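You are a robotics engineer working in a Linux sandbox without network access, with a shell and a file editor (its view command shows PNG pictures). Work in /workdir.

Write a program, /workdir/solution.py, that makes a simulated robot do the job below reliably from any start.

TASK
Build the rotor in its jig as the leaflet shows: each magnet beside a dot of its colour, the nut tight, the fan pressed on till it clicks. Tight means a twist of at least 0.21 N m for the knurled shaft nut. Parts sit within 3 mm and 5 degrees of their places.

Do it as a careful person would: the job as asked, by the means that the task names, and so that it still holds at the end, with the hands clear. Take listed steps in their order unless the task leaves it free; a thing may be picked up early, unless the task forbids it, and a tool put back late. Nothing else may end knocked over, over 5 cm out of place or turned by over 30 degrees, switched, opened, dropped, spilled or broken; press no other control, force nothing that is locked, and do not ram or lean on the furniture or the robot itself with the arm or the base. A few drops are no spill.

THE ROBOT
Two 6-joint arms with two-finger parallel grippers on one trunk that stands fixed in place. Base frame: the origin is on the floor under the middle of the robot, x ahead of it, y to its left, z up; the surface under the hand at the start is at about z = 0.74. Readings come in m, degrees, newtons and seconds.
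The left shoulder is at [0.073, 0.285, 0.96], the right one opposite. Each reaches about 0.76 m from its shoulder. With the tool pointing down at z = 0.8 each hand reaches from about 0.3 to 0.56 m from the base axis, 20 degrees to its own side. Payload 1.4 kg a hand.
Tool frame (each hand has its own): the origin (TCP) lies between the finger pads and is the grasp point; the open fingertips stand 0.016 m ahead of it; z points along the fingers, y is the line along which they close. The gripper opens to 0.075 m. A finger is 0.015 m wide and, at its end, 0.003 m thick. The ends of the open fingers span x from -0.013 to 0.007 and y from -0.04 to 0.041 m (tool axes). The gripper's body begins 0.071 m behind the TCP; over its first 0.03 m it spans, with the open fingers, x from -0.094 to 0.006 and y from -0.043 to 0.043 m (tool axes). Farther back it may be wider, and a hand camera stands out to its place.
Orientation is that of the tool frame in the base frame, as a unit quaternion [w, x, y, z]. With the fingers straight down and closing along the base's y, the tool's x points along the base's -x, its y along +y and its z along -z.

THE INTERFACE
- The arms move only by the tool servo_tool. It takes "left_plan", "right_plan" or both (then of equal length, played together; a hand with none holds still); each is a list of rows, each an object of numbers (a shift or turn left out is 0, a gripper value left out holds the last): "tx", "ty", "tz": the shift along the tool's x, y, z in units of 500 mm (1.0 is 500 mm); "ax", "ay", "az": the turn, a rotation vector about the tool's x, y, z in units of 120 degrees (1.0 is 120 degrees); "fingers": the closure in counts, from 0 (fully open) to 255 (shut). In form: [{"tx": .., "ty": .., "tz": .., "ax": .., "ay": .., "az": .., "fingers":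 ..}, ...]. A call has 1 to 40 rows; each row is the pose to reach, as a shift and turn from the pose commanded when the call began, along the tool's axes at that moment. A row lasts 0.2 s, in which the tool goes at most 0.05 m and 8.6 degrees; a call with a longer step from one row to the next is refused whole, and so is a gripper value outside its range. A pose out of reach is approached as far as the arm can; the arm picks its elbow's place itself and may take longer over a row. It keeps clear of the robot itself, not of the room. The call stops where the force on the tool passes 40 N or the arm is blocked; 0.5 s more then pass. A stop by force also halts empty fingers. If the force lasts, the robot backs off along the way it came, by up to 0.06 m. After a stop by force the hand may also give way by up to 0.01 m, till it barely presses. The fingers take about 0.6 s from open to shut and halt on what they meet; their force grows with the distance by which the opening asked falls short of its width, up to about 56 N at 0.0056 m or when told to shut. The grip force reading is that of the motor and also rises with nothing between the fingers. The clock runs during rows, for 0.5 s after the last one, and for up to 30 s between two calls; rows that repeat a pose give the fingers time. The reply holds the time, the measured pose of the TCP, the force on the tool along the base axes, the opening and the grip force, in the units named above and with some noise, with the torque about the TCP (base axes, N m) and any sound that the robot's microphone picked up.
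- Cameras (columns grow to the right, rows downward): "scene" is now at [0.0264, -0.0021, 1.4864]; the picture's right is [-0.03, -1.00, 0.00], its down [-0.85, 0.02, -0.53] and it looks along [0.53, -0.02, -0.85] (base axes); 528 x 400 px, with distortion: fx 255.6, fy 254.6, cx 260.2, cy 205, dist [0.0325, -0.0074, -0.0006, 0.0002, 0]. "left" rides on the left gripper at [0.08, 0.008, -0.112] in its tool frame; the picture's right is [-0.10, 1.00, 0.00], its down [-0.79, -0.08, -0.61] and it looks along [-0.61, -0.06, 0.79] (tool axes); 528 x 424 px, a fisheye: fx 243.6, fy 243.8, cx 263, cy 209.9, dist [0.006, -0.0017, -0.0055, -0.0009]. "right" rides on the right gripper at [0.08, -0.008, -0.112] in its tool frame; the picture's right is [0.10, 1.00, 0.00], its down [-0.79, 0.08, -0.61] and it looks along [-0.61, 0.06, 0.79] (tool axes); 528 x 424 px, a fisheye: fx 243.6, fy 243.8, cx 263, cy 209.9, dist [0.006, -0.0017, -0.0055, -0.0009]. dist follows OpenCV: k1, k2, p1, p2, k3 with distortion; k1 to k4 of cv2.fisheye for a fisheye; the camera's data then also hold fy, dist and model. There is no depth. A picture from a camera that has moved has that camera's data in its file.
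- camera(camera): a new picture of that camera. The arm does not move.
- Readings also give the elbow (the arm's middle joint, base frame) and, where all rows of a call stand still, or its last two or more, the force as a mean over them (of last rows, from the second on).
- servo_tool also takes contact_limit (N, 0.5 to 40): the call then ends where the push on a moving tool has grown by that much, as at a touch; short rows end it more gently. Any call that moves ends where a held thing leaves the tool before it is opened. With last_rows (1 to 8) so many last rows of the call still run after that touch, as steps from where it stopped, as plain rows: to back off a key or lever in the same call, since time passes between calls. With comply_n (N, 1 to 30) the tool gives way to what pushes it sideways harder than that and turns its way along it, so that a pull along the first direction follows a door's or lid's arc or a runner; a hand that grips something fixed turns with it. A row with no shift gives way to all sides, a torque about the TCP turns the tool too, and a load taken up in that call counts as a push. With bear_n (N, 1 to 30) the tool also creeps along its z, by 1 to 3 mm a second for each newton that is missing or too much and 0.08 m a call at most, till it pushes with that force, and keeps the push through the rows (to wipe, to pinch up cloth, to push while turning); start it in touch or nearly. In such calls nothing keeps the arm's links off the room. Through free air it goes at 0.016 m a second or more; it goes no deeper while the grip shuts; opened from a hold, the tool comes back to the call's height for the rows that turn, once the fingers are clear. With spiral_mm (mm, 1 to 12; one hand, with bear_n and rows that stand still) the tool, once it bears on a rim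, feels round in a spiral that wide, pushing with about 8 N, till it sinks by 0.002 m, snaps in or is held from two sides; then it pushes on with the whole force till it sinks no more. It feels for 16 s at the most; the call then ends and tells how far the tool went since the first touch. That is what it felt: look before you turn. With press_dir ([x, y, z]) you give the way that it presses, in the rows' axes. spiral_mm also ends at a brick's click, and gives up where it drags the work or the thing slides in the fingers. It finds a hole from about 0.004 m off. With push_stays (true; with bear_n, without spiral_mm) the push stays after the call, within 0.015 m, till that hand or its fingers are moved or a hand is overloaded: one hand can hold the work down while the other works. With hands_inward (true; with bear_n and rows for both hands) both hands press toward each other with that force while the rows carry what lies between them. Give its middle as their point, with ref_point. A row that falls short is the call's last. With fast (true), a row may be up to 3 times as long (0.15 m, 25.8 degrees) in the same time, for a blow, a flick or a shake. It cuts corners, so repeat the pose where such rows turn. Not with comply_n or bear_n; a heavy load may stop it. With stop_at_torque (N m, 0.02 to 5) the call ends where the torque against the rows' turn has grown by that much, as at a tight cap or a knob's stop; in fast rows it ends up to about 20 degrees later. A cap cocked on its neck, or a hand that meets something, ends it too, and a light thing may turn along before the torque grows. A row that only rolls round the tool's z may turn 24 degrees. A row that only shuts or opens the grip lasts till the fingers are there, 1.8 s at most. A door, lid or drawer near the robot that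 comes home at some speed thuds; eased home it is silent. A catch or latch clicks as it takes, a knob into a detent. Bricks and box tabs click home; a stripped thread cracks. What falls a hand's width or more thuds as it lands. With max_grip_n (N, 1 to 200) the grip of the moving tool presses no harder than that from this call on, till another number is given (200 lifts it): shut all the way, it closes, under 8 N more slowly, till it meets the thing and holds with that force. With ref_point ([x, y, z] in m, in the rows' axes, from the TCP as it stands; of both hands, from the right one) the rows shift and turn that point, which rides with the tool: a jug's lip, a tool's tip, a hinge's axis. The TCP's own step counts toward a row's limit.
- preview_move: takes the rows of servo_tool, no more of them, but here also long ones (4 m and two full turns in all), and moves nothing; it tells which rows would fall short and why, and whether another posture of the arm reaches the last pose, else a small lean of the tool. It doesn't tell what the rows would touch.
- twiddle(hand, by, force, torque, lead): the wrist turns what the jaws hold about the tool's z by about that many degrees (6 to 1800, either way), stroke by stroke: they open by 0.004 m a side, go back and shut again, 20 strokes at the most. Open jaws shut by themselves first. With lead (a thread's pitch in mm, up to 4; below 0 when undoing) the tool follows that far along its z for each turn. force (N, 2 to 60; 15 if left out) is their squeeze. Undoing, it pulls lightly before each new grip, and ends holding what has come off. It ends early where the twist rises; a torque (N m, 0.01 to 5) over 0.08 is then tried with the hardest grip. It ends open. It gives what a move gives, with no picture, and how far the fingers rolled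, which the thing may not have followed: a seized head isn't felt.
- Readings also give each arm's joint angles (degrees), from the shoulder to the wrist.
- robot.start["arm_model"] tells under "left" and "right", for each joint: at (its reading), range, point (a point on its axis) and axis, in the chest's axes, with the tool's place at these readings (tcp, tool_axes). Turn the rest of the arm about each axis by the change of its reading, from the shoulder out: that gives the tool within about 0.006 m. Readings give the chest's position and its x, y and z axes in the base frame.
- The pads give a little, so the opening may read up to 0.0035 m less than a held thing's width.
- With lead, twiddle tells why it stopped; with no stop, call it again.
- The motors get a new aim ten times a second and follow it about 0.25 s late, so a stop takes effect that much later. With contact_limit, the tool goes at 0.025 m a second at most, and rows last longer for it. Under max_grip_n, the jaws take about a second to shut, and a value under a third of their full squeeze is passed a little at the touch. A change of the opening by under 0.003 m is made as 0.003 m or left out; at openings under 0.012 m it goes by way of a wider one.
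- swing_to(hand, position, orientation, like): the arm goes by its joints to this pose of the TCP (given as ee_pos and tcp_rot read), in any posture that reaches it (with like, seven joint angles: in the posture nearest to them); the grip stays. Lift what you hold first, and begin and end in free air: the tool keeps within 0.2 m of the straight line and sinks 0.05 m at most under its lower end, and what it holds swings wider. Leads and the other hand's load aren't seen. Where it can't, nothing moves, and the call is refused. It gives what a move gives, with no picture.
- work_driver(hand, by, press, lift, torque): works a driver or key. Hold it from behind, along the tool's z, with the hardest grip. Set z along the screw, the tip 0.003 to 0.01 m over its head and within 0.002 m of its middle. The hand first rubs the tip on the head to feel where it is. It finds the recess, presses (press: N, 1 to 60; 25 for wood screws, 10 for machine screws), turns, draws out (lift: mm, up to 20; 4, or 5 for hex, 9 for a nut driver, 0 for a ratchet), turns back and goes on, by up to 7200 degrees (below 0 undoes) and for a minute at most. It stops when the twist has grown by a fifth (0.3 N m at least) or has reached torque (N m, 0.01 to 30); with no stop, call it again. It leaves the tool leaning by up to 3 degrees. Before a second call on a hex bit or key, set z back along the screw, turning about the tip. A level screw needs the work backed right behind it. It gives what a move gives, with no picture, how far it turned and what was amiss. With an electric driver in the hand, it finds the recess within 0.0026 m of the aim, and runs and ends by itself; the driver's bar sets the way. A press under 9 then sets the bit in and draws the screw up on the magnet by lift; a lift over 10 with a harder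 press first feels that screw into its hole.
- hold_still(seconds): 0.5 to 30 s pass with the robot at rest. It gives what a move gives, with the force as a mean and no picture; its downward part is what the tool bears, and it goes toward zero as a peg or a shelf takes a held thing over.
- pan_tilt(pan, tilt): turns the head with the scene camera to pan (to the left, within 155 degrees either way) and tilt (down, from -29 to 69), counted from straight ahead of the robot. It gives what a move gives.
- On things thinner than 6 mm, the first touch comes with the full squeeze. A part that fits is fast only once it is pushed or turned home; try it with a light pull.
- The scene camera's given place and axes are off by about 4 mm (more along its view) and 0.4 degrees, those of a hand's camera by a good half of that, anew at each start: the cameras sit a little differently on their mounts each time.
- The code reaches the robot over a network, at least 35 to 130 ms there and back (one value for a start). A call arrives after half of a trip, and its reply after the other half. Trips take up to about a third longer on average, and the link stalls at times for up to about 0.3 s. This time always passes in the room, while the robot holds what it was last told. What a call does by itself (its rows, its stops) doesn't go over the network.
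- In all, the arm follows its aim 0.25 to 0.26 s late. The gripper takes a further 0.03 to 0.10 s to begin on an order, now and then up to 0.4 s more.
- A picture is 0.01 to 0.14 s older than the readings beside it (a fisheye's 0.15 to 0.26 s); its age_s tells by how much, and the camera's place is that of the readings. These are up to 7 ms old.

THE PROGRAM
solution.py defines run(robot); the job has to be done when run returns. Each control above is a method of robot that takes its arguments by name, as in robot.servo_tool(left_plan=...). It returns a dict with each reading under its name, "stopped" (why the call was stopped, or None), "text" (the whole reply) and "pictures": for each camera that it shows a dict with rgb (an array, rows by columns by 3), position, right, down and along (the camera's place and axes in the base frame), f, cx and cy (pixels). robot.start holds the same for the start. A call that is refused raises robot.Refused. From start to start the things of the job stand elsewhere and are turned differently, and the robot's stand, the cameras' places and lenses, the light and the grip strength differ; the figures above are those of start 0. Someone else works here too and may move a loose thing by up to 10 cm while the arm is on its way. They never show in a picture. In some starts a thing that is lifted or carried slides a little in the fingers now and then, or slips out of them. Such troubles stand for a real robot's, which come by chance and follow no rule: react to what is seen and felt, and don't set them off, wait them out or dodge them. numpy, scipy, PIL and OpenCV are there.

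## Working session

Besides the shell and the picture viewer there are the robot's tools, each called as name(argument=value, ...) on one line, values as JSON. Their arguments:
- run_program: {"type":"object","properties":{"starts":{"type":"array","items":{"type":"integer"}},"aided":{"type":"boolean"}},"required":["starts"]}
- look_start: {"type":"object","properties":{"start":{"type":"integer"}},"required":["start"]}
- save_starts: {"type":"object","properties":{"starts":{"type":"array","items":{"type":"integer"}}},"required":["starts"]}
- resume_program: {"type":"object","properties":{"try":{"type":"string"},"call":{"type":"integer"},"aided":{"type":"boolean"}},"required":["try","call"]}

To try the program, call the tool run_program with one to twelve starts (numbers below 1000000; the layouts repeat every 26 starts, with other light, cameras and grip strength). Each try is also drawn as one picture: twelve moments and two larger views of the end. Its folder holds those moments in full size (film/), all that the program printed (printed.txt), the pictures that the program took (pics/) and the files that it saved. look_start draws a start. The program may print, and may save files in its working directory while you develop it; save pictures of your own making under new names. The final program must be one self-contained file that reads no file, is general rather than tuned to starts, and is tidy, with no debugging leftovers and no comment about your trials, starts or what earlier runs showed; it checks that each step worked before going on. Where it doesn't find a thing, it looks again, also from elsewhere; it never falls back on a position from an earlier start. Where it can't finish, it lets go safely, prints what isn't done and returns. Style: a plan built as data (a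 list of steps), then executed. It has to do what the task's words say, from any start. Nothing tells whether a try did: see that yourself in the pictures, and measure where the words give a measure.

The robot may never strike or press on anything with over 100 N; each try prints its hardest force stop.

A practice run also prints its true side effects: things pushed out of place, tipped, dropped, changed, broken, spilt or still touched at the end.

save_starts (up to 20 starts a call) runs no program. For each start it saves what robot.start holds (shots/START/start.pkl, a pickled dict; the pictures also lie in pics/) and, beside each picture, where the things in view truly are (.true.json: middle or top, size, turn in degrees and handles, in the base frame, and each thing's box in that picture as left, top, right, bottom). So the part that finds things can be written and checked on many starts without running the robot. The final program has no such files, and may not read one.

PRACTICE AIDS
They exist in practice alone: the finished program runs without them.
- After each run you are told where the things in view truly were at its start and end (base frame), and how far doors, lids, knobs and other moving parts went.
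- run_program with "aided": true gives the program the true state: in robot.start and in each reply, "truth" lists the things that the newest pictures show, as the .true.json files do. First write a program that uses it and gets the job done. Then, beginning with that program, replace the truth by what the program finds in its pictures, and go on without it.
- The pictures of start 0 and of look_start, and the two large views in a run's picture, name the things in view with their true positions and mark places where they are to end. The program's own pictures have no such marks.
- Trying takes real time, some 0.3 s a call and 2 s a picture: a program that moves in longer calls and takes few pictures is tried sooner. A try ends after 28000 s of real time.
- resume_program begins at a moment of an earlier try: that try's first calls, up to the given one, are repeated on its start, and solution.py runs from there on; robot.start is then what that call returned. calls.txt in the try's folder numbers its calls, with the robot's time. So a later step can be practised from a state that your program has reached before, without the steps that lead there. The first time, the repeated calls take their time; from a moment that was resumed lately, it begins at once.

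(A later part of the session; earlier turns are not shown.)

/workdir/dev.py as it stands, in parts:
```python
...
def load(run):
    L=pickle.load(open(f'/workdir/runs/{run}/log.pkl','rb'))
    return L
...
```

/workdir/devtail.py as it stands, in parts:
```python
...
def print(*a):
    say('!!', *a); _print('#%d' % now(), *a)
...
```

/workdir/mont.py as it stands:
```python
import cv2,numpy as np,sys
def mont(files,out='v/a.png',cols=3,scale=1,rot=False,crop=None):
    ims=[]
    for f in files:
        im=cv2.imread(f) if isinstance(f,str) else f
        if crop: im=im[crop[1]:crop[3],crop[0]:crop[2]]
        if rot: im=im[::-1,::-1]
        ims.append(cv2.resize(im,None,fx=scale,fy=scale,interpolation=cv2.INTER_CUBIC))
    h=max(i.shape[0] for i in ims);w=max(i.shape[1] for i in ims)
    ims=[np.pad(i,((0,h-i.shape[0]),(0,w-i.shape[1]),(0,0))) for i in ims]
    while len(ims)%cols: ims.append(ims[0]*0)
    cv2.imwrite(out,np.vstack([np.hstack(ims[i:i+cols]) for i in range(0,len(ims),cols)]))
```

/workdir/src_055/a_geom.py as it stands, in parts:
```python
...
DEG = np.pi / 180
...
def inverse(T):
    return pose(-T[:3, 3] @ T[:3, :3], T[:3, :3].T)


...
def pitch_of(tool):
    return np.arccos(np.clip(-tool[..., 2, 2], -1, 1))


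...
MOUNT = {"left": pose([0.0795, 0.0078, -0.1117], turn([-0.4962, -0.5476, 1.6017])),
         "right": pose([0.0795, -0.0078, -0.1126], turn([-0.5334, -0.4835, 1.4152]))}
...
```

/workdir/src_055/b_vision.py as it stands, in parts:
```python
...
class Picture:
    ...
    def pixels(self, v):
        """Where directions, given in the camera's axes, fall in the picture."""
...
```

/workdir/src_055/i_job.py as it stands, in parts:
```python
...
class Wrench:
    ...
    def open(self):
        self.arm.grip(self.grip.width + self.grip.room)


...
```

```bash
cd /workdir && sed -n 1,140p solution.py && ls src
```

```text
"""Build the rotor in its jig: shaft, core, six magnets, end ring, nut and fan.

The outlines of the parts are fitted to the pictures, which tells both where the parts are and how far the arms truly
are from their readings. PLAN, at the end, lists the steps; each has a check and is done again till that passes."""

import copy
import time
from collections import namedtuple

import cv2
import numpy as np
from scipy.linalg import block_diag
from scipy.optimize import linear_sum_assignment
from scipy.spatial import ConvexHull
from scipy.spatial.transform import Rotation
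from scipy.stats import siegelslopes

MM = 0.001
DEG = np.pi / 180
TABLE = 0.74
UP = np.array([0.0, 0.0, 1.0])
HANDS = ("left", "right")


# ---------------------------------------------------------------- poses

def unit(v):
    return v / (np.linalg.norm(v, axis=-1, keepdims=True) + 1e-12)


def wrap(angle):
    return (angle + np.pi) % (2 * np.pi) - np.pi


def turn(vector):
    return Rotation.from_rotvec(vector).as_matrix()


def pose(position, rotation=None):
    out = np.eye(4)
    out[:3, 3] = position
    if rotation is not None:
        out[:3, :3] = rotation
    return out


def upright(x, y, z, yaw=0.0):
    return pose([x, y, z], turn(UP * yaw))


def inverse(T):
    return pose(-T[:3, 3] @ T[:3, :3], T[:3, :3].T)


def carry(T, points):
    return points @ T[:3, :3].T + T[:3, 3]


def nudged(T, step):
    """T shifted by step[:3] and turned about its own origin by step[3:], in the outer axes."""
    return pose(T[:3, 3] + step[:3], turn(step[3:]) @ T[:3, :3])


def shifted(T, shift):
    out = T.copy()
    out[..., :3, 3] += shift
    return out


def gap(T, goal):
    """The step with which nudged() takes T to goal."""
    return np.r_[goal[:3, 3] - T[:3, 3], Rotation.from_matrix(goal[:3, :3] @ T[:3, :3].T).as_rotvec()]


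def swung(T, centre, angle):
    """T turned about the vertical through centre."""
    R = turn(UP * angle)
    return pose(centre + R @ (T[:3, 3] - centre), R @ T[:3, :3])


def yaw_of(T):
    return np.arctan2(T[1, 0] - T[0, 1], T[0, 0] + T[1, 1])


def tilt_of(T):
    return np.arccos(np.clip(T[2, 2], -1, 1))


def pitch_of(tool):
    return np.arccos(np.clip(-tool[..., 2, 2], -1, 1))


def pointing(heading, pitch, roll=0.0):
    """Tool axes: the fingers swung up from straight down by pitch, toward heading."""
    return Rotation.from_euler("ZYZ", [heading, np.pi - pitch, roll]).as_matrix()


# ---------------------------------------------------------------- the arms' geometry

SHOULDER = {"left": np.array([0.06, 0.3, 0.96]), "right": np.array([0.06, -0.3, 0.96])}
SIDE = {"left": 1, "right": -1}
SHOULDER_OUT, UPPER_ARM, FOREARM, ELBOW_SET = 0.02, 0.264, 0.245, 0.06
WRIST, HAND, CRANK = 0.074, 0.1663, 0.044
JOINT_RANGE = DEG * np.array([[-148, 148], [-88, 118], [2, 175], [-88, 88], [2, 178], [-118, 118]])
HEELS = np.array([[-0.044, 0, -0.15, 1], [0.09, 0, -0.165, 1]])   # points behind the wrist and the hand's camera,
LEAST_X = np.array([0.24, 0.18])                                 # and how far ahead of the trunk they have to stay
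MOUNT = {"left": pose([0.0795, 0.0078, -0.1117], turn([-0.4962, -0.5476, 1.6017])),
         "right": pose([0.0795, -0.0078, -0.1126], turn([-0.5334, -0.4835, 1.4152]))}


def forward(hand, q):
    """The tool's pose at the joint angles q, with each joint's axis and a point on it."""
    R, p = np.eye(3), SHOULDER[hand]
    links = [((0, 0, 1), (SHOULDER_OUT, 0, 0), 0), ((0, 1, 0), (0, 0, UPPER_ARM), 0),
             ((0, 1, 0), (FOREARM, 0, ELBOW_SET), np.pi / 2), ((0, 1, 0), (WRIST, 0, 0), 0),
             ((0, 0, -1), (0, 0, 0), np.pi / 2), ((1, 0, 0), (HAND, 0, -CRANK), 0)]
    axes, points = [], []
    for angle, (axis, link, zero) in zip(q, links):
        axes.append(R @ axis)
        points.append(p)
        R = R @ cv2.Rodrigues(np.array(axis, float) * (angle - zero))[0]
        p = p + R @ link
    return pose(p, R @ np.array([[0, 0, 1], [0, 1, 0], [-1, 0, 0]])), np.array(axes), np.array(points)


def joints_for(hand, T, least_bend=0.0):
    """The joint angles for a tool pose or an array of them, and by how much the arm could stretch farther."""
    x, y, z, tcp = np.moveaxis(T[..., :3, :], (-1, -2), (0, 1))
    w = tcp - HAND * z - CRANK * x
    w = [w[i] - SHOULDER[hand][i] for i in range(3)]
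    q1 = np.arctan2(w[1], w[0])
    c, s = np.cos(q1), np.sin(q1)
    dip = np.arctan2(-z[2], z[0] * c + z[1] * s)
    q5 = np.pi / 2 - np.arcsin(np.clip(z[1] * c - z[0] * s, -1, 1))
    under = -np.array([np.sin(dip) * c, np.sin(dip) * s, np.cos(dip)])
    out, high = np.hypot(w[0], w[1]) - SHOULDER_OUT - WRIST * np.cos(dip), w[2] + WRIST * np.sin(dip)
    fore, span = np.hypot(FOREARM, ELBOW_SET), np.hypot(out, high)
    bend = np.arccos(np.clip((span ** 2 - UPPER_ARM ** 2 - fore ** 2) / (2 * UPPER_ARM * fore), -1, np.cos(least_bend)))
    q2 = np.arctan2(out, high) - np.arctan2(fore * np.sin(bend), UPPER_ARM + fore * np.cos(bend))
    q3 = bend + np.arctan2(ELBOW_SET, FOREARM)
a_geom.py
b_vision.py
c_world.py
d_find.py
e_arm.py
f_plan.py
g_bench.py
h_hands.py
i_job.py
```

```bash
cd /workdir && cat src/i_job.py
```

```text
# ---------------------------------------------------------------- the job

SEATS = {   # mm over the bench at which a part's foot is in full view, meets the work, is let go and comes to rest
    "shaft": (49.5, 37.5, 22, 17), "core": (141.5, 129.5, 60, 55), "magnet": (122, 87, 72, 55),
    "ring": (141.5, 129.5, 90, 87), "nut": (141.5, 129.5, 112, 107), "fan": (141.5, 129.5, 120, 115),
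}
NUT_HOME, FAN_HOME = 100 * MM, 114 * MM
TIGHT = 0.21
SOCKET_PLAY = 12 * DEG   # by which a hand can turn the rotor either way in the jig


class Wrench:
    """A hand that is set round a part on the shaft; from the heading first to last it turns that clockwise."""

    def __init__(self, job, thing, grip):
        self.job, self.thing, self.grip, T = job, thing, grip, job.world.pose(thing)
        hand, self.pitch, self.first, self.last = best_swing(T, grip)
        self.arm, self.heading = job.arms[hand], self.first
        job.approach(self.arm, thing, inverse(T) @ self.tool(self.first), grip.width + grip.room)

    def tool(self, heading):
        return pose(self.job.world.pose(self.thing)[:3, 3]) @ gripping(self.grip, heading, self.pitch)

    def swing(self, heading):
        """Go round to a heading; gives the twist that is read there."""
        headings = np.linspace(self.heading, heading, int(abs(heading - self.heading) / (6.5 * DEG)) + 2)[1:]
        self.arm.follow([self.tool(each) for each in headings])
        self.heading = heading
        return self.job.rig.state[self.arm.hand + "_torque"][2]

    def shut(self, heading):
        self.swing(heading)
        self.job.world.doubt(self.thing, spread(0.3, 0.3, 0.7, 0.3, 0.3, 0))
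        self.job.look(self.arm.hand)
        self.arm.settle(self.tool(heading), PAD, (1.3 * MM, 1.1 * MM, 2 * DEG), tries=4)
        self.arm.shut_on(self.grip, self.thing.kind)

    def open(self):
        self.arm.grip(self.grip.width + self.grip.room)


class Job(Handler):
    """Each step of the job, and the check that goes with it."""

    twist = 0.0

    def place_of(self, kind):
        frames = [np.eye(4)] if kind in KEYED else ANY_YAW
        return Place(self.rotor or self.part["jig"], frames, *np.array(SEATS[kind]) * MM, 1)

    def join(self, thing, height):
        """From now on count a part as one with the rotor."""
        T = self.world.pose(thing) @ pose(-UP * height)
        self.world.remove(thing)
        self.rotor = self.rotor or self.world.add("rotor", T, RESTING)
        self.rotor.shapes = self.rotor.shapes + [shape.raised(height) for shape in thing.shapes]
        if thing.kind in KEYED:
            self.world.put(self.rotor, pose([*T[:2, 3], TABLE], T[:3, :3]), spread(0.7, 0.7, 0.3, 0.7, 0.7, 1.5))

    def rests_at(self, kind, height, within):
        """Look from the side whether a part sits on the work at a height."""
        thing, place = self.part[kind], self.place_of(kind)
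        before = self.world.pose(thing)
        self.world.put(thing, self.at(place, height), spread(0.7, 0.7, 2.5, 0.7, 0.7, 3))
        if not self.inspect(thing, ASIDE):
            self.world.put(thing, before, spread(2, 2, 4, 1, 1, 3))
            return False
        return self.offset(thing, place)[2] < height + within

    def surveyed(self):
        return bool(self.inspect(self.part["jig"]))

    def mount(self, kind):
        self.rig.snapped = False
        self.locate(self.part[kind])
        self.bring(self.part[kind], self.place_of(kind))

    def mounted(self, kind):
        rest = self.place_of(kind).rest
        there = self.rests_at(kind, rest, 2.5 * MM)
        if there and kind not in ("nut", "fan"):
            self.join(self.part[kind], rest)
        return there

    def slot_place(self, slot):
        frames = [upright(*polar(SLOT_RADIUS * MM, SLOTS[slot]), 0, SLOTS[slot] + flip) for flip in (0, np.pi)]
        return Place(self.rotor, frames, *np.array(SEATS["magnet"]) * MM, 0.5)

    def insert(self, slot):
        """Put a magnet of its dot's colour into a slot: one that has gone astray, else the handiest in the holder."""
        place, colour = self.slot_place(slot), self.dots[slot]
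        self.read_magnets()
        stock = [magnet for magnet in self.magnets if magnet.kind == colour]
        if len(stock) < self.dots[slot:].count(colour):
            stock = [self.world.add(colour, upright(*BENCH[1], TABLE), FOUND)]
            self.magnets += stock
            self.seek(stock[0])
        magnet = min(stock, key=lambda magnet: self.hold_for(magnet, place).cost)
        self.bring(magnet, place)
        self.magnets.remove(magnet)
        self.world.remove(magnet)

    def stands_out(self, slot, slant):
        """How far the magnet stands out of a slot, told by its hue; None if there is none."""
        place, colour = self.slot_place(slot), self.dots[slot]
        view = self.inspect(self.rotor, (20 * DEG, -25 * MM, 150 * MM), slant)
        if not view:
            raise Trouble("the rotor can't be seen")
        flush = ([slot_shape(slot, colour).raised(place.rest)], self.world.pose(self.rotor))
        heights, scene = MM * np.array([0, 3, 6, 10, 14, 18, 23, 28]), self.world.scene()
        scenes = [scene + [flush, (SHAPES[colour], self.at(place, place.rest + height))] for height in heights]
        window = view.window(SHAPES[colour], self.at(place, place.entry - 2 * MM), 2)
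        if view.choose([scene] + scenes, window).argmin() == 0:
            return None
        return heights[view.choose(scenes, window, HEED[COLOUR_INDEX[colour]]).argmin()]

    def inserted(self, slot):
        """Look whether the slot is filled, and push down a magnet that has stuck."""
        place = self.slot_place(slot)
        for slant in DEG * np.array([0, 35, -35, 0]):
            height = self.stands_out(slot, slant)
            if height == 0 or height is None and slant:
                break
            if height:
                top = self.at(place, place.entry + height)[:3, 3]
                self.press(self.rotor, self.tips_on(self.rotor, top, 0), (4, 4, 6, 8))
        if height == 0:
            self.rotor.shapes = self.rotor.shapes + [slot_shape(slot, self.dots[slot]).raised(place.rest)]
        return height == 0

    def tighten(self):
        """Run the nut down stroke by stroke till it is tight; the arm's own friction is read in an idle stroke."""
        wrench = Wrench(self, self.part["nut"], GRIPS["nut"][0]._replace(tips=4.7 * MM, force=200))
        legs = [(heading, wrench.swing(heading)) for heading in np.linspace(wrench.first, wrench.last, 7)[1:]]
        twists, tight = [], False
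        for _ in range(45):
            wrench.shut(wrench.first)
            for count, (heading, friction) in enumerate(legs):
                twist = wrench.swing(heading) - friction
                twists = twists + [twist] if twist > 0.6 * TIGHT else []
                tight = len(twists) > 1 and twist > 1.55 * TIGHT or len(twists) > 7
                if tight or min(len(twists), count + 1) > 2:
                    break
            wrench.open()
            if tight:
                self.twist = max(twists)
                break
        wrench.arm.withdraw()

    def tightened(self):
        done = self.rests_at("nut", NUT_HOME, 2 * MM) and self.twist >= TIGHT
        if done:
            self.join(self.part["nut"], NUT_HOME)
        return done

    def press_fan(self):
        fan = self.part["fan"]
        hub = carry(self.world.pose(fan), UP * 15 * MM)
        self.press(fan, self.tips_on(fan, hub, 16 * MM), (6, 12, 17, 22, 27, 32, 36, 36))

    def fan_pressed(self):
        return self.rests_at("fan", FAN_HOME, 0.8 * MM) and self.rig.snapped

    def centre(self):
        """Turn the rotor by its fan to one end of its play, where the light grip slips, and back to the middle."""
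        wrench = Wrench(self, self.part["fan"], GRIPS["fan"][0]._replace(force=3))
        middle = (wrench.first + wrench.last) / 2
        wrench.shut(middle + SOCKET_PLAY / 2)
        wrench.swing(middle - SOCKET_PLAY)
        wrench.swing(middle)
        wrench.open()
        wrench.arm.withdraw()

    def hands_clear(self):
        return all(self.parked(hand) for hand in HANDS)

    def attempt(self, step):
        """Do a step till its check passes, and put things right after each mishap."""
        self.tried.clear()
        for _ in range(TRIES):
            for action in (step.do, step.check):
                try:
                    if action(self, *step.arguments) and action is step.check:
                        return True
                except Trouble as trouble:
                    print(f"{step.text}: {trouble}")
                    if not self.recover():
                        return False
        return False

    def recover(self):
        """Tells whether the hands have come free."""
        for neatly in (True, True, False, False):
            try:
                self.let_go(neatly)
                break
            except Trouble as trouble:
                print(f"letting go: {trouble}")
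        return not any(arm.held for arm in self.arms.values())


TRIES = 15
Step = namedtuple("Step", "text do check arguments", defaults=[()])
PLAN = [
    Step("find the jig and the parts", Job.survey, Job.surveyed),
    Step("set the shaft into the jig", Job.mount, Job.mounted, ("shaft",)),
    Step("slide the core onto the shaft", Job.mount, Job.mounted, ("core",)),
    *(Step(f"put a magnet into slot {slot + 1}", Job.insert, Job.inserted, (slot,)) for slot in range(6)),
    Step("lay the end ring on", Job.mount, Job.mounted, ("ring",)),
    Step("set the nut on", Job.mount, Job.mounted, ("nut",)),
    Step("screw the nut tight", Job.tighten, Job.tightened),
    Step("set the fan on", Job.mount, Job.mounted, ("fan",)),
    Step("press the fan home", Job.press_fan, Job.fan_pressed),
    Step("turn the rotor square in the jig", Job.centre, Job.fan_pressed),
    Step("take the hands clear", Job.park, Job.hands_clear),
]


def run(robot):
    job = Job(robot)
    for number, step in enumerate(PLAN):
        if not job.attempt(step):
            job.attempt(PLAN[-1])
            print("Not done:", "; ".join(step.text for step in PLAN[number:-1]))
            return
    print(f"The rotor is built: the nut took {job.twist:.2f} N m and the fan clicked.")
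```

```bash
cd /workdir && cat > t82.py <<'EOF'
from dev import *
import json,re
JIG={105:(.535,-.1),106:(.535,.1),107:(.535,.05),108:(.535,.1),109:(.535,-.1),110:(.585,.05),111:(.585,.1),112:(.485,-.1),113:(.535,0),114:(.585,.15),115:(.485,.1),116:(.535,.1)}
for r in ['runs/056_start105','runs/056_start110']:
    s=int(r.split('start')[1]);j=np.r_[JIG[s],.827]
    for f in sorted(glob.glob(r+'/pics/*.json'),key=lambda f:int(os.path.basename(f).split('_')[0])):
        if 'scene' in f: continue
        d=json.load(open(f));name=f.split('_')[-1][:-5];d['rgb']=np.zeros((4,4,3));p=Picture(d);T=p.told@inverse(MOUNT[name])
        if np.linalg.norm(T[:2,3]-j[:2])<.08: print(s,os.path.basename(f),round(pitch_of(T)/DEG),round(np.linalg.norm(T[:2,3]-j[:2])*1e3),round(T[2,3],3))
EOF
python t82.py | head -150
```

```text
105 021_right.json 26 58 0.929
105 029_right.json 16 6 0.905
105 051_left.json 44 7 0.879
105 053_left.json 45 5 0.875
105 058_left.json 45 3 0.878
105 065_left.json 46 3 0.871
105 068_left.json 46 4 0.866
105 070_left.json 46 4 0.858
105 078_left.json 25 65 0.884
105 105_right.json 36 0 0.915
105 107_right.json 36 4 0.909
105 113_right.json 36 4 0.899
105 115_right.json 36 3 0.893
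105 117_right.json 36 3 0.882
105 120_right.json 37 1 0.873
105 122_right.json 37 1 0.863
105 124_right.json 37 4 0.854
105 127_right.json 37 3 0.843
105 129_right.json 38 4 0.834
105 135_right.json 27 50 0.884
105 154_right.json 32 28 0.901
105 156_right.json 31 27 0.867
105 159_right.json 31 25 0.87
105 165_right.json 31 26 0.864
105 167_right.json 31 25 0.856
105 169_right.json 31 25 0.849
105 176_right.json 22 23 0.893
105 194_right.json 33 20 0.9
105 196_right.json 33 20 0.87
105 198_right.json 33 19 0.862
105 201_right.json 33 19 0.857
105 203_right.json 33 19 0.848
105 209_right.json 22 21 0.892
105 224_right.json 37 15 0.903
105 226_right.json 36 20 0.87
105 231_right.json 36 19 0.864
105 233_right.json 37 19 0.859
105 236_right.json 37 19 0.849
105 242_right.json 22 21 0.894
105 257_right.json 32 21 0.901
105 259_right.json 31 18 0.871
105 265_right.json 31 17 0.863
105 267_right.json 31 17 0.859
105 269_right.json 31 17 0.851
105 275_right.json 21 22 0.892
105 295_right.json 30 23 0.903
105 297_right.json 31 25 0.873
105 300_right.json 31 24 0.863
105 302_right.json 31 24 0.859
105 304_right.json 31 24 0.85
105 311_right.json 21 20 0.892
105 330_right.json 36 25 0.898
105 332_right.json 36 21 0.867
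105 334_right.json 36 22 0.869
105 337_right.json 37 23 0.866
105 341_right.json 35 26 0.899
105 343_right.json 36 25 0.87
105 351_right.json 36 23 0.87
105 361_right.json 36 25 0.862
105 363_right.json 36 24 0.858
105 365_right.json 36 24 0.849
105 371_right.json 22 20 0.894
105 375_right.json 16 76 0.902
105 389_right.json 41 4 0.903
105 391_right.json 41 1 0.897
105 394_right.json 40 1 0.89
105 396_right.json 40 2 0.887
105 398_right.json 40 2 0.877
105 400_right.json 40 4 0.866
105 403_right.json 41 2 0.856
105 409_right.json 27 51 0.883
105 426_right.json 35 2 0.906
105 428_right.json 34 3 0.897
105 432_right.json 34 2 0.89
105 434_right.json 34 2 0.884
105 436_right.json 34 3 0.875
105 442_right.json 26 52 0.88
105 445_right.json 30 19 0.92
105 447_right.json 30 3 0.875
105 451_right.json 30 4 0.872
105 459_right.json 30 2 0.871
105 472_right.json 30 4 0.87
105 482_right.json 30 3 0.872
105 493_right.json 30 4 0.871
105 503_right.json 30 2 0.87
105 514_right.json 30 3 0.87
105 524_right.json 30 3 0.87
105 535_right.json 30 3 0.869
105 545_right.json 30 4 0.87
105 560_right.json 30 2 0.868
105 572_right.json 30 3 0.868
105 583_right.json 30 1 0.868
105 594_right.json 30 3 0.866
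105 605_right.json 30 2 0.866
105 616_right.json 30 2 0.866
105 627_right.json 30 4 0.866
105 638_right.json 30 3 0.866
105 649_right.json 30 3 0.865
105 660_right.json 31 3 0.865
105 670_right.json 30 3 0.865
105 680_right.json 30 3 0.864
105 692_right.json 30 2 0.865
105 701_right.json 26 54 0.882
105 732_right.json 48 6 0.903
105 734_right.json 48 3 0.897
105 739_right.json 48 1 0.897
105 741_right.json 49 2 0.892
105 743_right.json 50 3 0.891
105 746_right.json 48 2 0.905
105 748_right.json 48 4 0.898
105 753_right.json 48 3 0.897
105 756_right.json 48 3 0.891
105 758_right.json 48 1 0.886
105 760_right.json 49 1 0.884
105 766_right.json 27 52 0.882
105 769_right.json 34 21 0.943
105 771_right.json 34 4 0.896
105 773_right.json 34 2 0.892
105 783_right.json 26 54 0.881
105 786_right.json 30 19 0.924
105 788_right.json 30 4 0.881
105 791_right.json 30 3 0.876
105 793_right.json 32 4 0.878
105 800_right.json 27 51 0.884
110 045_left.json 36 9 0.88
110 048_left.json 36 8 0.871
110 054_left.json 37 7 0.873
110 058_left.json 37 6 0.875
110 066_left.json 37 6 0.868
110 068_left.json 37 5 0.861
110 071_left.json 37 5 0.852
110 078_left.json 24 56 0.877
110 103_left.json 43 15 0.9
110 105_left.json 44 12 0.897
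110 110_left.json 44 9 0.898
110 117_left.json 44 10 0.887
110 119_left.json 44 10 0.884
110 121_left.json 45 9 0.876
110 124_left.json 45 10 0.867
110 126_left.json 45 11 0.858
110 128_left.json 45 10 0.849
110 131_left.json 45 10 0.841
110 133_left.json 46 10 0.833
110 135_left.json 46 10 0.826
110 141_left.json 24 56 0.88
110 167_left.json 36 27 0.893
110 169_left.json 35 28 0.864
110 173_left.json 35 27 0.862
110 176_left.json 35 26 0.863
110 178_left.json 35 26 0.855
```

```bash
cd /workdir && cat > t83.py <<'EOF'
# last slot check of each unaided try
from dev import *
import json,re
JIG={105:(.535,-.1),106:(.535,.1),107:(.535,.05),108:(.535,.1),109:(.535,-.1),110:(.585,.05),111:(.585,.1),112:(.485,-.1),113:(.535,0),114:(.585,.15),115:(.485,.1),116:(.535,.1)}
ims=[]
for r in sorted(glob.glob('runs/056*')):
    s=int(r.split('start')[1]);j=np.r_[JIG[s],.827];hits=[]
    for f in sorted(glob.glob(r+'/pics/*.json'),key=lambda f:int(os.path.basename(f).split('_')[0])):
        if 'scene' in f: continue
        d=json.load(open(f));name=f.split('_')[-1][:-5];d['rgb']=np.zeros((4,4,3));p=Picture(d);T=p.told@inverse(MOUNT[name])
        row=(os.path.basename(f)[:-5],round(pitch_of(T)/DEG),round(np.linalg.norm(T[:2,3]-j[:2])*1e3),round(float(T[2,3]),3))
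        if 12<row[1]<26 and 8<row[2]<42 and .872<row[3]<.915: hits.append((f,p,row))
    print(s,[h[2] for h in hits])
    if not hits: continue
    f,p,row=hits[-1]
    im=cv2.imread(f[:-4]+'png');u=p.pixels((j-p.told[:3,3])@p.told[:3,:3]);c=cv2.getRectSubPix(im,(130,130),(float(u[0]),float(u[1])))[::-1,::-1]
    im=cv2.resize(np.ascontiguousarray(c),None,fx=3,fy=3,interpolation=cv2.INTER_CUBIC);cv2.putText(im,'%d %s'%(s,row[0]),(5,20),0,.6,(0,255,255),2);ims.append(im)
mont(ims,'v/slots056.png',cols=4)
EOF
python t83.py
```

```text
105 [('176_right', 22, 23, 0.893), ('209_right', 22, 21, 0.892), ('242_right', 22, 21, 0.894), ('275_right', 21, 22, 0.892), ('311_right', 21, 20, 0.892), ('371_right', 22, 20, 0.894)]
106 [('027_left', 13, 20, 0.898), ('099_left', 13, 14, 0.897), ('102_left', 13, 36, 0.896), ('104_left', 14, 38, 0.898), ('200_left', 18, 26, 0.888), ('241_left', 18, 26, 0.887), ('308_left', 18, 25, 0.888), ('345_left', 18, 25, 0.887), ('386_left', 18, 25, 0.887), ('423_left', 18, 24, 0.887)]
107 [('027_left', 15, 32, 0.898), ('272_left', 19, 29, 0.888), ('308_left', 20, 27, 0.893), ('345_left', 20, 27, 0.893), ('385_left', 19, 27, 0.889), ('434_left', 19, 29, 0.888), ('474_left', 20, 25, 0.892)]
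108 [('027_left', 14, 12, 0.899), ('215_left', 19, 26, 0.889), ('252_left', 19, 26, 0.89), ('291_left', 19, 24, 0.889), ('330_left', 19, 25, 0.888), ('378_left', 19, 27, 0.889), ('418_left', 19, 27, 0.89), ('460_left', 14, 25, 0.899)]
109 [('026_right', 16, 11, 0.9), ('157_right', 21, 24, 0.892), ('213_right', 22, 24, 0.892), ('251_right', 21, 25, 0.893), ('284_right', 21, 24, 0.891), ('317_right', 21, 24, 0.891), ('359_right', 21, 23, 0.893)]
110 []
111 []
112 [('022_right', 15, 32, 0.901), ('025_right', 15, 29, 0.9), ('027_right', 15, 40, 0.9), ('030_right', 15, 24, 0.9), ('213_right', 20, 24, 0.89), ('251_right', 20, 25, 0.889), ('287_right', 20, 26, 0.889), ('320_right', 20, 27, 0.889), ('356_right', 20, 25, 0.888), ('388_right', 20, 26, 0.89)]
113 [('153_right', 23, 24, 0.896), ('186_right', 22, 25, 0.895), ('222_right', 22, 25, 0.894), ('253_right', 22, 25, 0.895), ('287_right', 22, 24, 0.895), ('322_right', 23, 23, 0.895)]
114 [('027_left', 16, 39, 0.9), ('188_left', 21, 25, 0.892), ('226_left', 22, 25, 0.893), ('267_left', 21, 24, 0.894), ('308_left', 21, 26, 0.892), ('350_left', 21, 26, 0.893), ('396_left', 21, 25, 0.893)]
115 [('085_left', 15, 24, 0.899), ('179_left', 15, 30, 0.885), ('216_left', 15, 28, 0.886), ('258_left', 16, 27, 0.886), ('296_left', 16, 29, 0.885), ('334_left', 16, 29, 0.884), ('372_left', 15, 29, 0.886), ('389_left', 25, 10, 0.897), ('392_left', 25, 11, 0.884), ('397_left', 25, 11, 0.887), ('402_left', 25, 10, 0.879), ('404_left', 25, 9, 0.873), ('460_left', 25, 28, 0.913)]
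116 [('259_left', 22, 23, 0.894), ('294_left', 22, 22, 0.894), ('332_left', 22, 23, 0.894), ('370_left', 22, 23, 0.893), ('412_left', 22, 26, 0.892), ('450_left', 22, 22, 0.893)]
```

```bash
cd /workdir && cat > t83.py <<'EOF'
# last slot check of each unaided try
from dev import *
import json,re
ims=[]
for r in sorted(glob.glob('runs/056*')):
    s=int(r.split('start')[1]);al=[]
    for f in sorted(glob.glob(r+'/pics/*.json'),key=lambda f:int(os.path.basename(f).split('_')[0])):
        if 'scene' in f: continue
        d=json.load(open(f));name=f.split('_')[-1][:-5];d['rgb']=np.zeros((4,4,3));p=Picture(d);T=p.told@inverse(MOUNT[name]);al.append((f,p,T))
    j=np.r_[np.median([T[:2,3] for f,p,T in al[-45:]],0),.827]
    # a slot check: a lone picture after the hand has come up from a deep magnet insertion
    hits=[]
    for i in range(1,len(al)):
        f,p,T=al[i];Tb=al[i-1][2];d=np.linalg.norm(T[:2,3]-j[:2])*1e3;db=np.linalg.norm(Tb[:2,3]-j[:2])*1e3
        if 10<d<40 and 10<db<36 and Tb[2,3]<.868 and .875<T[2,3]<.91 and pitch_of(T)/DEG<27: hits.append((f,p))
    print(s,j.round(3),[os.path.basename(h[0])[:-5] for h in hits])
    f,p=hits[-1]
    im=cv2.imread(f[:-4]+'png');u=p.pixels((j-p.told[:3,3])@p.told[:3,:3]);c=cv2.getRectSubPix(im,(130,130),(float(u[0]),float(u[1])))[::-1,::-1]
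    im=cv2.resize(np.ascontiguousarray(c),None,fx=3,fy=3,interpolation=cv2.INTER_CUBIC);cv2.putText(im,'%d %s'%(s,os.path.basename(f)[:-5]),(5,20),0,.6,(0,255,255),2);ims.append(im)
mont(ims,'v/slots056.png',cols=4)
EOF
python t83.py
```

```text
105 [ 0.54 -0.1   0.83] ['176_right', '209_right', '242_right', '275_right', '311_right', '371_right']
106 [0.53 0.1  0.83] ['200_left', '241_left', '308_left', '345_left', '386_left', '423_left']
107 [0.53 0.05 0.83] ['272_left', '308_left', '345_left', '385_left', '434_left', '474_left']
108 [0.53 0.1  0.83] ['215_left', '252_left', '291_left', '330_left', '378_left', '418_left']
109 [ 0.53 -0.1   0.83] ['157_right', '213_right', '251_right', '284_right', '317_right', '359_right']
110 [0.58 0.04 0.83] []Traceback (most recent call last):
  File "/workdir/t83.py", line 17, in <module>
    f,p=hits[-1]
        ~~~~^^^^
IndexError: list index out of range
```

```bash
cd /workdir && python t82.py | grep '^110' | sed -n 20,110p | tr '\n' ';'
```

```text
110 135_left.json 46 10 0.826;110 141_left.json 24 56 0.88;110 167_left.json 36 27 0.893;110 169_left.json 35 28 0.864;110 173_left.json 35 27 0.862;110 176_left.json 35 26 0.863;110 178_left.json 35 26 0.855;110 180_left.json 35 26 0.851;110 182_left.json 35 25 0.842;110 189_left.json 18 58 0.888;110 209_left.json 39 20 0.894;110 212_left.json 38 19 0.861;110 215_left.json 38 19 0.861;110 218_left.json 39 18 0.858;110 221_left.json 37 21 0.89;110 223_left.json 38 20 0.863;110 231_left.json 38 19 0.86;110 234_left.json 38 20 0.855;110 236_left.json 39 20 0.849;110 239_left.json 38 21 0.841;110 245_left.json 19 58 0.889;110 266_left.json 44 10 0.893;110 268_left.json 44 10 0.861;110 273_left.json 44 12 0.865;110 275_left.json 44 12 0.857;110 277_left.json 45 11 0.851;110 279_left.json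 44 12 0.844;110 285_left.json 19 59 0.888;110 313_left.json 43 16 0.892;110 316_left.json 43 13 0.862;110 325_left.json 44 17 0.856;110 328_left.json 42 16 0.892;110 330_left.json 42 16 0.862;110 335_left.json 43 17 0.855;110 337_left.json 43 17 0.849;110 339_left.json 43 17 0.843;110 345_left.json 18 58 0.89;110 370_left.json 39 23 0.894;110 372_left.json 38 23 0.861;110 374_left.json 39 22 0.853;110 376_left.json 39 23 0.848;110 378_left.json 39 22 0.841;110 384_left.json 18 58 0.887;110 407_left.json 46 24 0.891;110 409_left.json 46 24 0.863;110 418_left.json 46 23 0.85;110 420_left.json 46 23 0.848;110 422_left.json 46 23 0.84;110 429_left.json 18 58 0.888;110 444_left.json 38 7 0.899;110 446_left.json 38 7 0.889;110 453_left.json 39 7 0.89;110 456_left.json 39 8 0.884;110 458_left.json 39 6 0.878;110 460_left.json 38 7 0.868;110 462_left.json 38 7 0.861;110 464_left.json 38 7 0.853;110 466_left.json 38 6 0.847;110 472_left.json 23 57 0.88;110 489_right.json 46 8 0.899;110 491_right.json 47 7 0.891;110 497_right.json 47 5 0.893;110 503_right.json 47 5 0.886;110 505_right.json 47 6 0.879;110 507_right.json 47 4 0.872;110 509_right.json 47 6 0.869;110 516_left.json 23 58 0.878;110 519_left.json 43 32 0.909;110 521_left.json 43 3 0.867;110 528_left.json 43 4 0.862;110 536_left.json 43 6 0.864;110 548_left.json 43 7 0.864;110 560_left.json 43 5 0.864;110 572_left.json 44 5 0.862;110 584_left.json 43 4 0.863;110 598_left.json 43 6 0.862;110 610_left.json 43 5 0.863;110 621_left.json 43 6 0.86;110 633_left.json 43 5 0.861;110 644_left.json 44 4 0.861;110 656_left.json 43 5 0.861;110 667_left.json 43 3 0.86;110 678_left.json 44 3 0.86;110 690_left.json 44 4 0.861;110 702_left.json 43 4 0.86;110 712_left.json 44 5 0.859;110 724_left.json 43 4 0.859;110 734_left.json 43 5 0.858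;110 745_left.json 43 4 0.859;110 757_left.json 43 5 0.857;110 768_left.json 44 5 0.857;
```

```bash
cd /workdir && sed -i 's/if 10<d<40 and 10<db<36/if 10<d<66 and 10<db<36/; s/and Tb\[2,3\]<.868/and .836<Tb[2,3]<.868/; s/pitch_of(T)\/DEG<27: hits/pitch_of(T)\/DEG<23.5: hits/; s/f,p=hits\[-1\]/f,p=hits[5] if len(hits)>5 else hits[-1]/' t83.py && python t83.py
```

```text
105 [ 0.54 -0.1   0.83] ['176_right', '209_right', '242_right', '275_right', '311_right', '371_right']
106 [0.53 0.1  0.83] ['200_left', '241_left', '308_left', '345_left', '386_left', '423_left']
107 [0.53 0.05 0.83] ['272_left', '308_left', '345_left', '385_left', '434_left', '474_left']
108 [0.53 0.1  0.83] ['215_left', '252_left', '291_left', '330_left', '378_left', '418_left']
109 [ 0.53 -0.1   0.83] ['157_right', '213_right', '251_right', '284_right', '317_right', '359_right']
110 [0.58 0.04 0.83] ['189_left', '245_left', '285_left', '345_left', '384_left', '429_left']
111 [0.58 0.1  0.83] ['260_left', '382_left']
112 [ 0.48 -0.1   0.83] ['213_right', '251_right', '287_right', '320_right', '356_right', '388_right']
113 [ 0.53 -0.    0.83] ['153_right', '186_right', '222_right', '253_right', '287_right', '322_right']
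114 [0.58 0.15 0.83] ['188_left', '226_left', '267_left', '308_left', '350_left', '396_left']
115 [0.48 0.11 0.83] ['216_left']
116 [0.53 0.09 0.83] ['259_left', '294_left', '332_left', '370_left', '412_left', '450_left']
```

```bash
cd /workdir && sed -i 's/and .836<Tb\[2,3\]<.868/and .828<Tb[2,3]<.868/; s/and 10<db<36/and 6<db<40/' t83.py && python t83.py
```

```text
105 [ 0.54 -0.1   0.83] ['176_right', '209_right', '242_right', '275_right', '311_right', '371_right']
106 [0.53 0.1  0.83] ['200_left', '241_left', '308_left', '345_left', '386_left', '423_left']
107 [0.53 0.05 0.83] ['272_left', '308_left', '345_left', '385_left', '434_left', '474_left']
108 [0.53 0.1  0.83] ['215_left', '252_left', '291_left', '330_left', '378_left', '418_left']
109 [ 0.53 -0.1   0.83] ['157_right', '213_right', '251_right', '284_right', '317_right', '359_right']
110 [0.58 0.04 0.83] ['189_left', '245_left', '285_left', '345_left', '384_left', '429_left', '472_left']
111 [0.58 0.1  0.83] ['177_left', '218_left', '260_left', '302_left', '341_left', '382_left']
112 [ 0.48 -0.1   0.83] ['213_right', '251_right', '287_right', '320_right', '356_right', '388_right']
113 [ 0.53 -0.    0.83] ['153_right', '186_right', '222_right', '253_right', '287_right', '322_right']
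114 [0.58 0.15 0.83] ['188_left', '226_left', '267_left', '308_left', '350_left', '396_left']
115 [0.48 0.11 0.83] ['179_left', '216_left', '258_left', '296_left', '334_left', '372_left', '779_left']
116 [0.53 0.09 0.83] ['259_left', '294_left', '332_left', '370_left', '412_left', '450_left']
```

View /workdir/v/slots056.png

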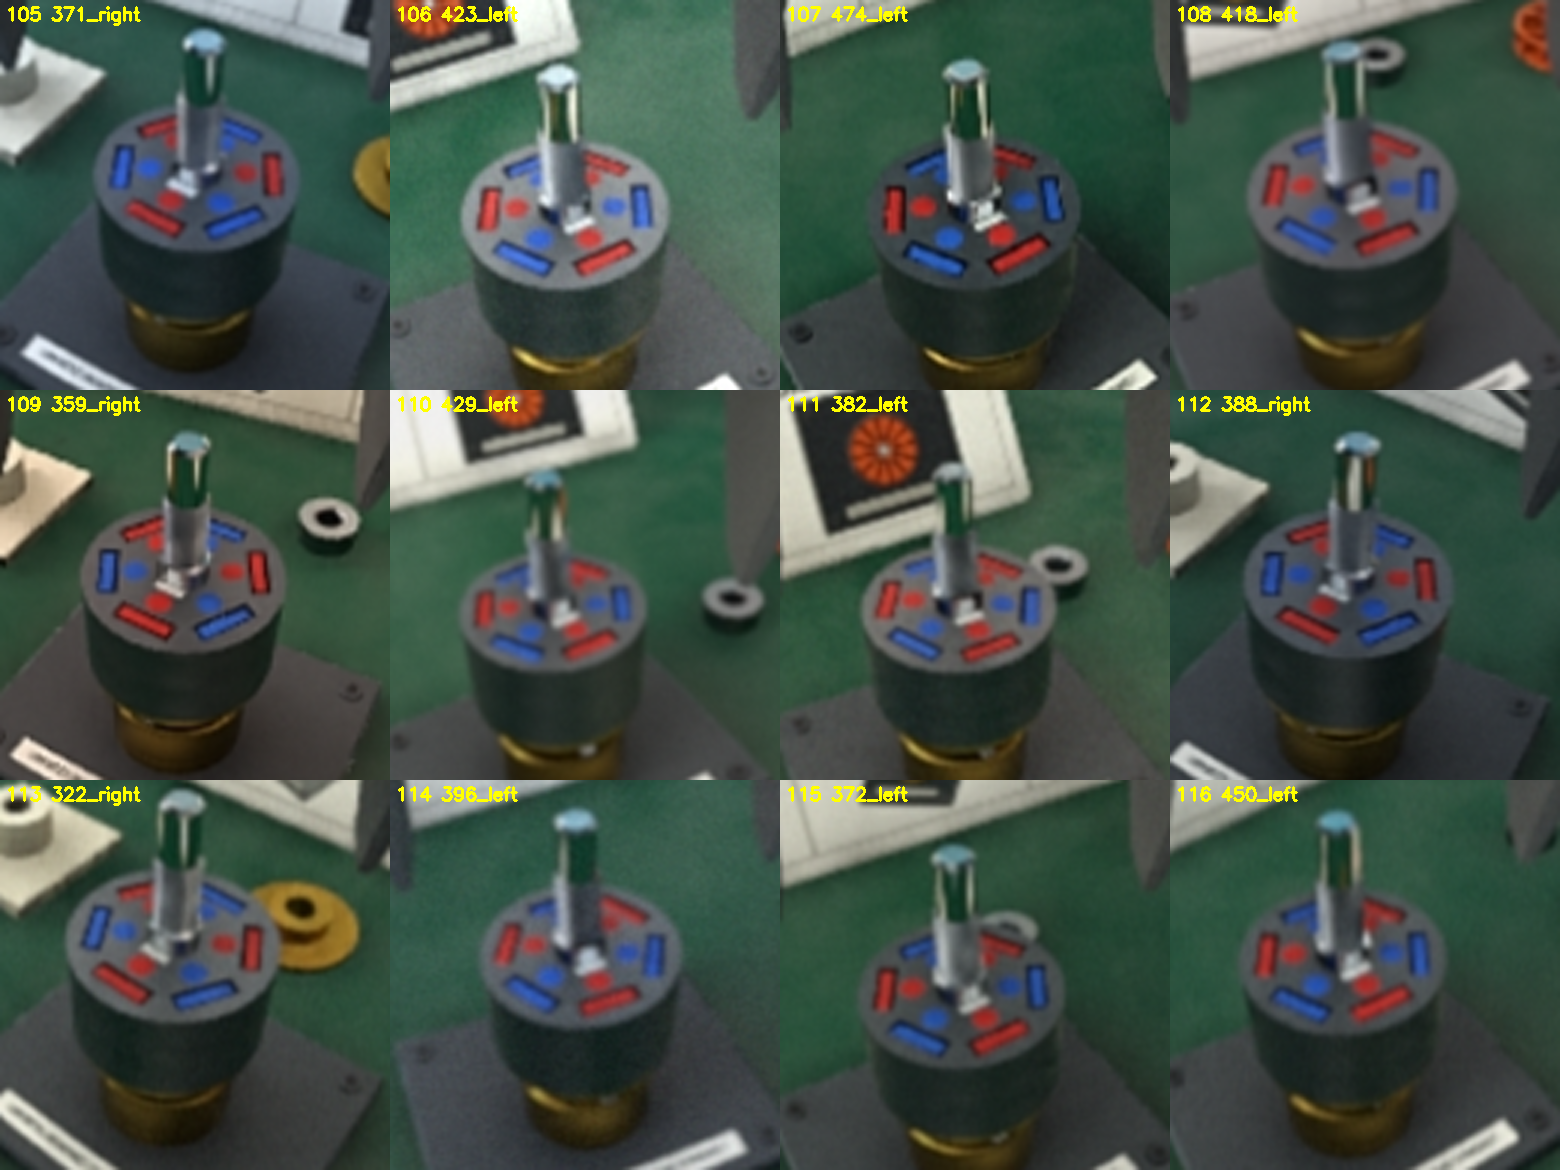

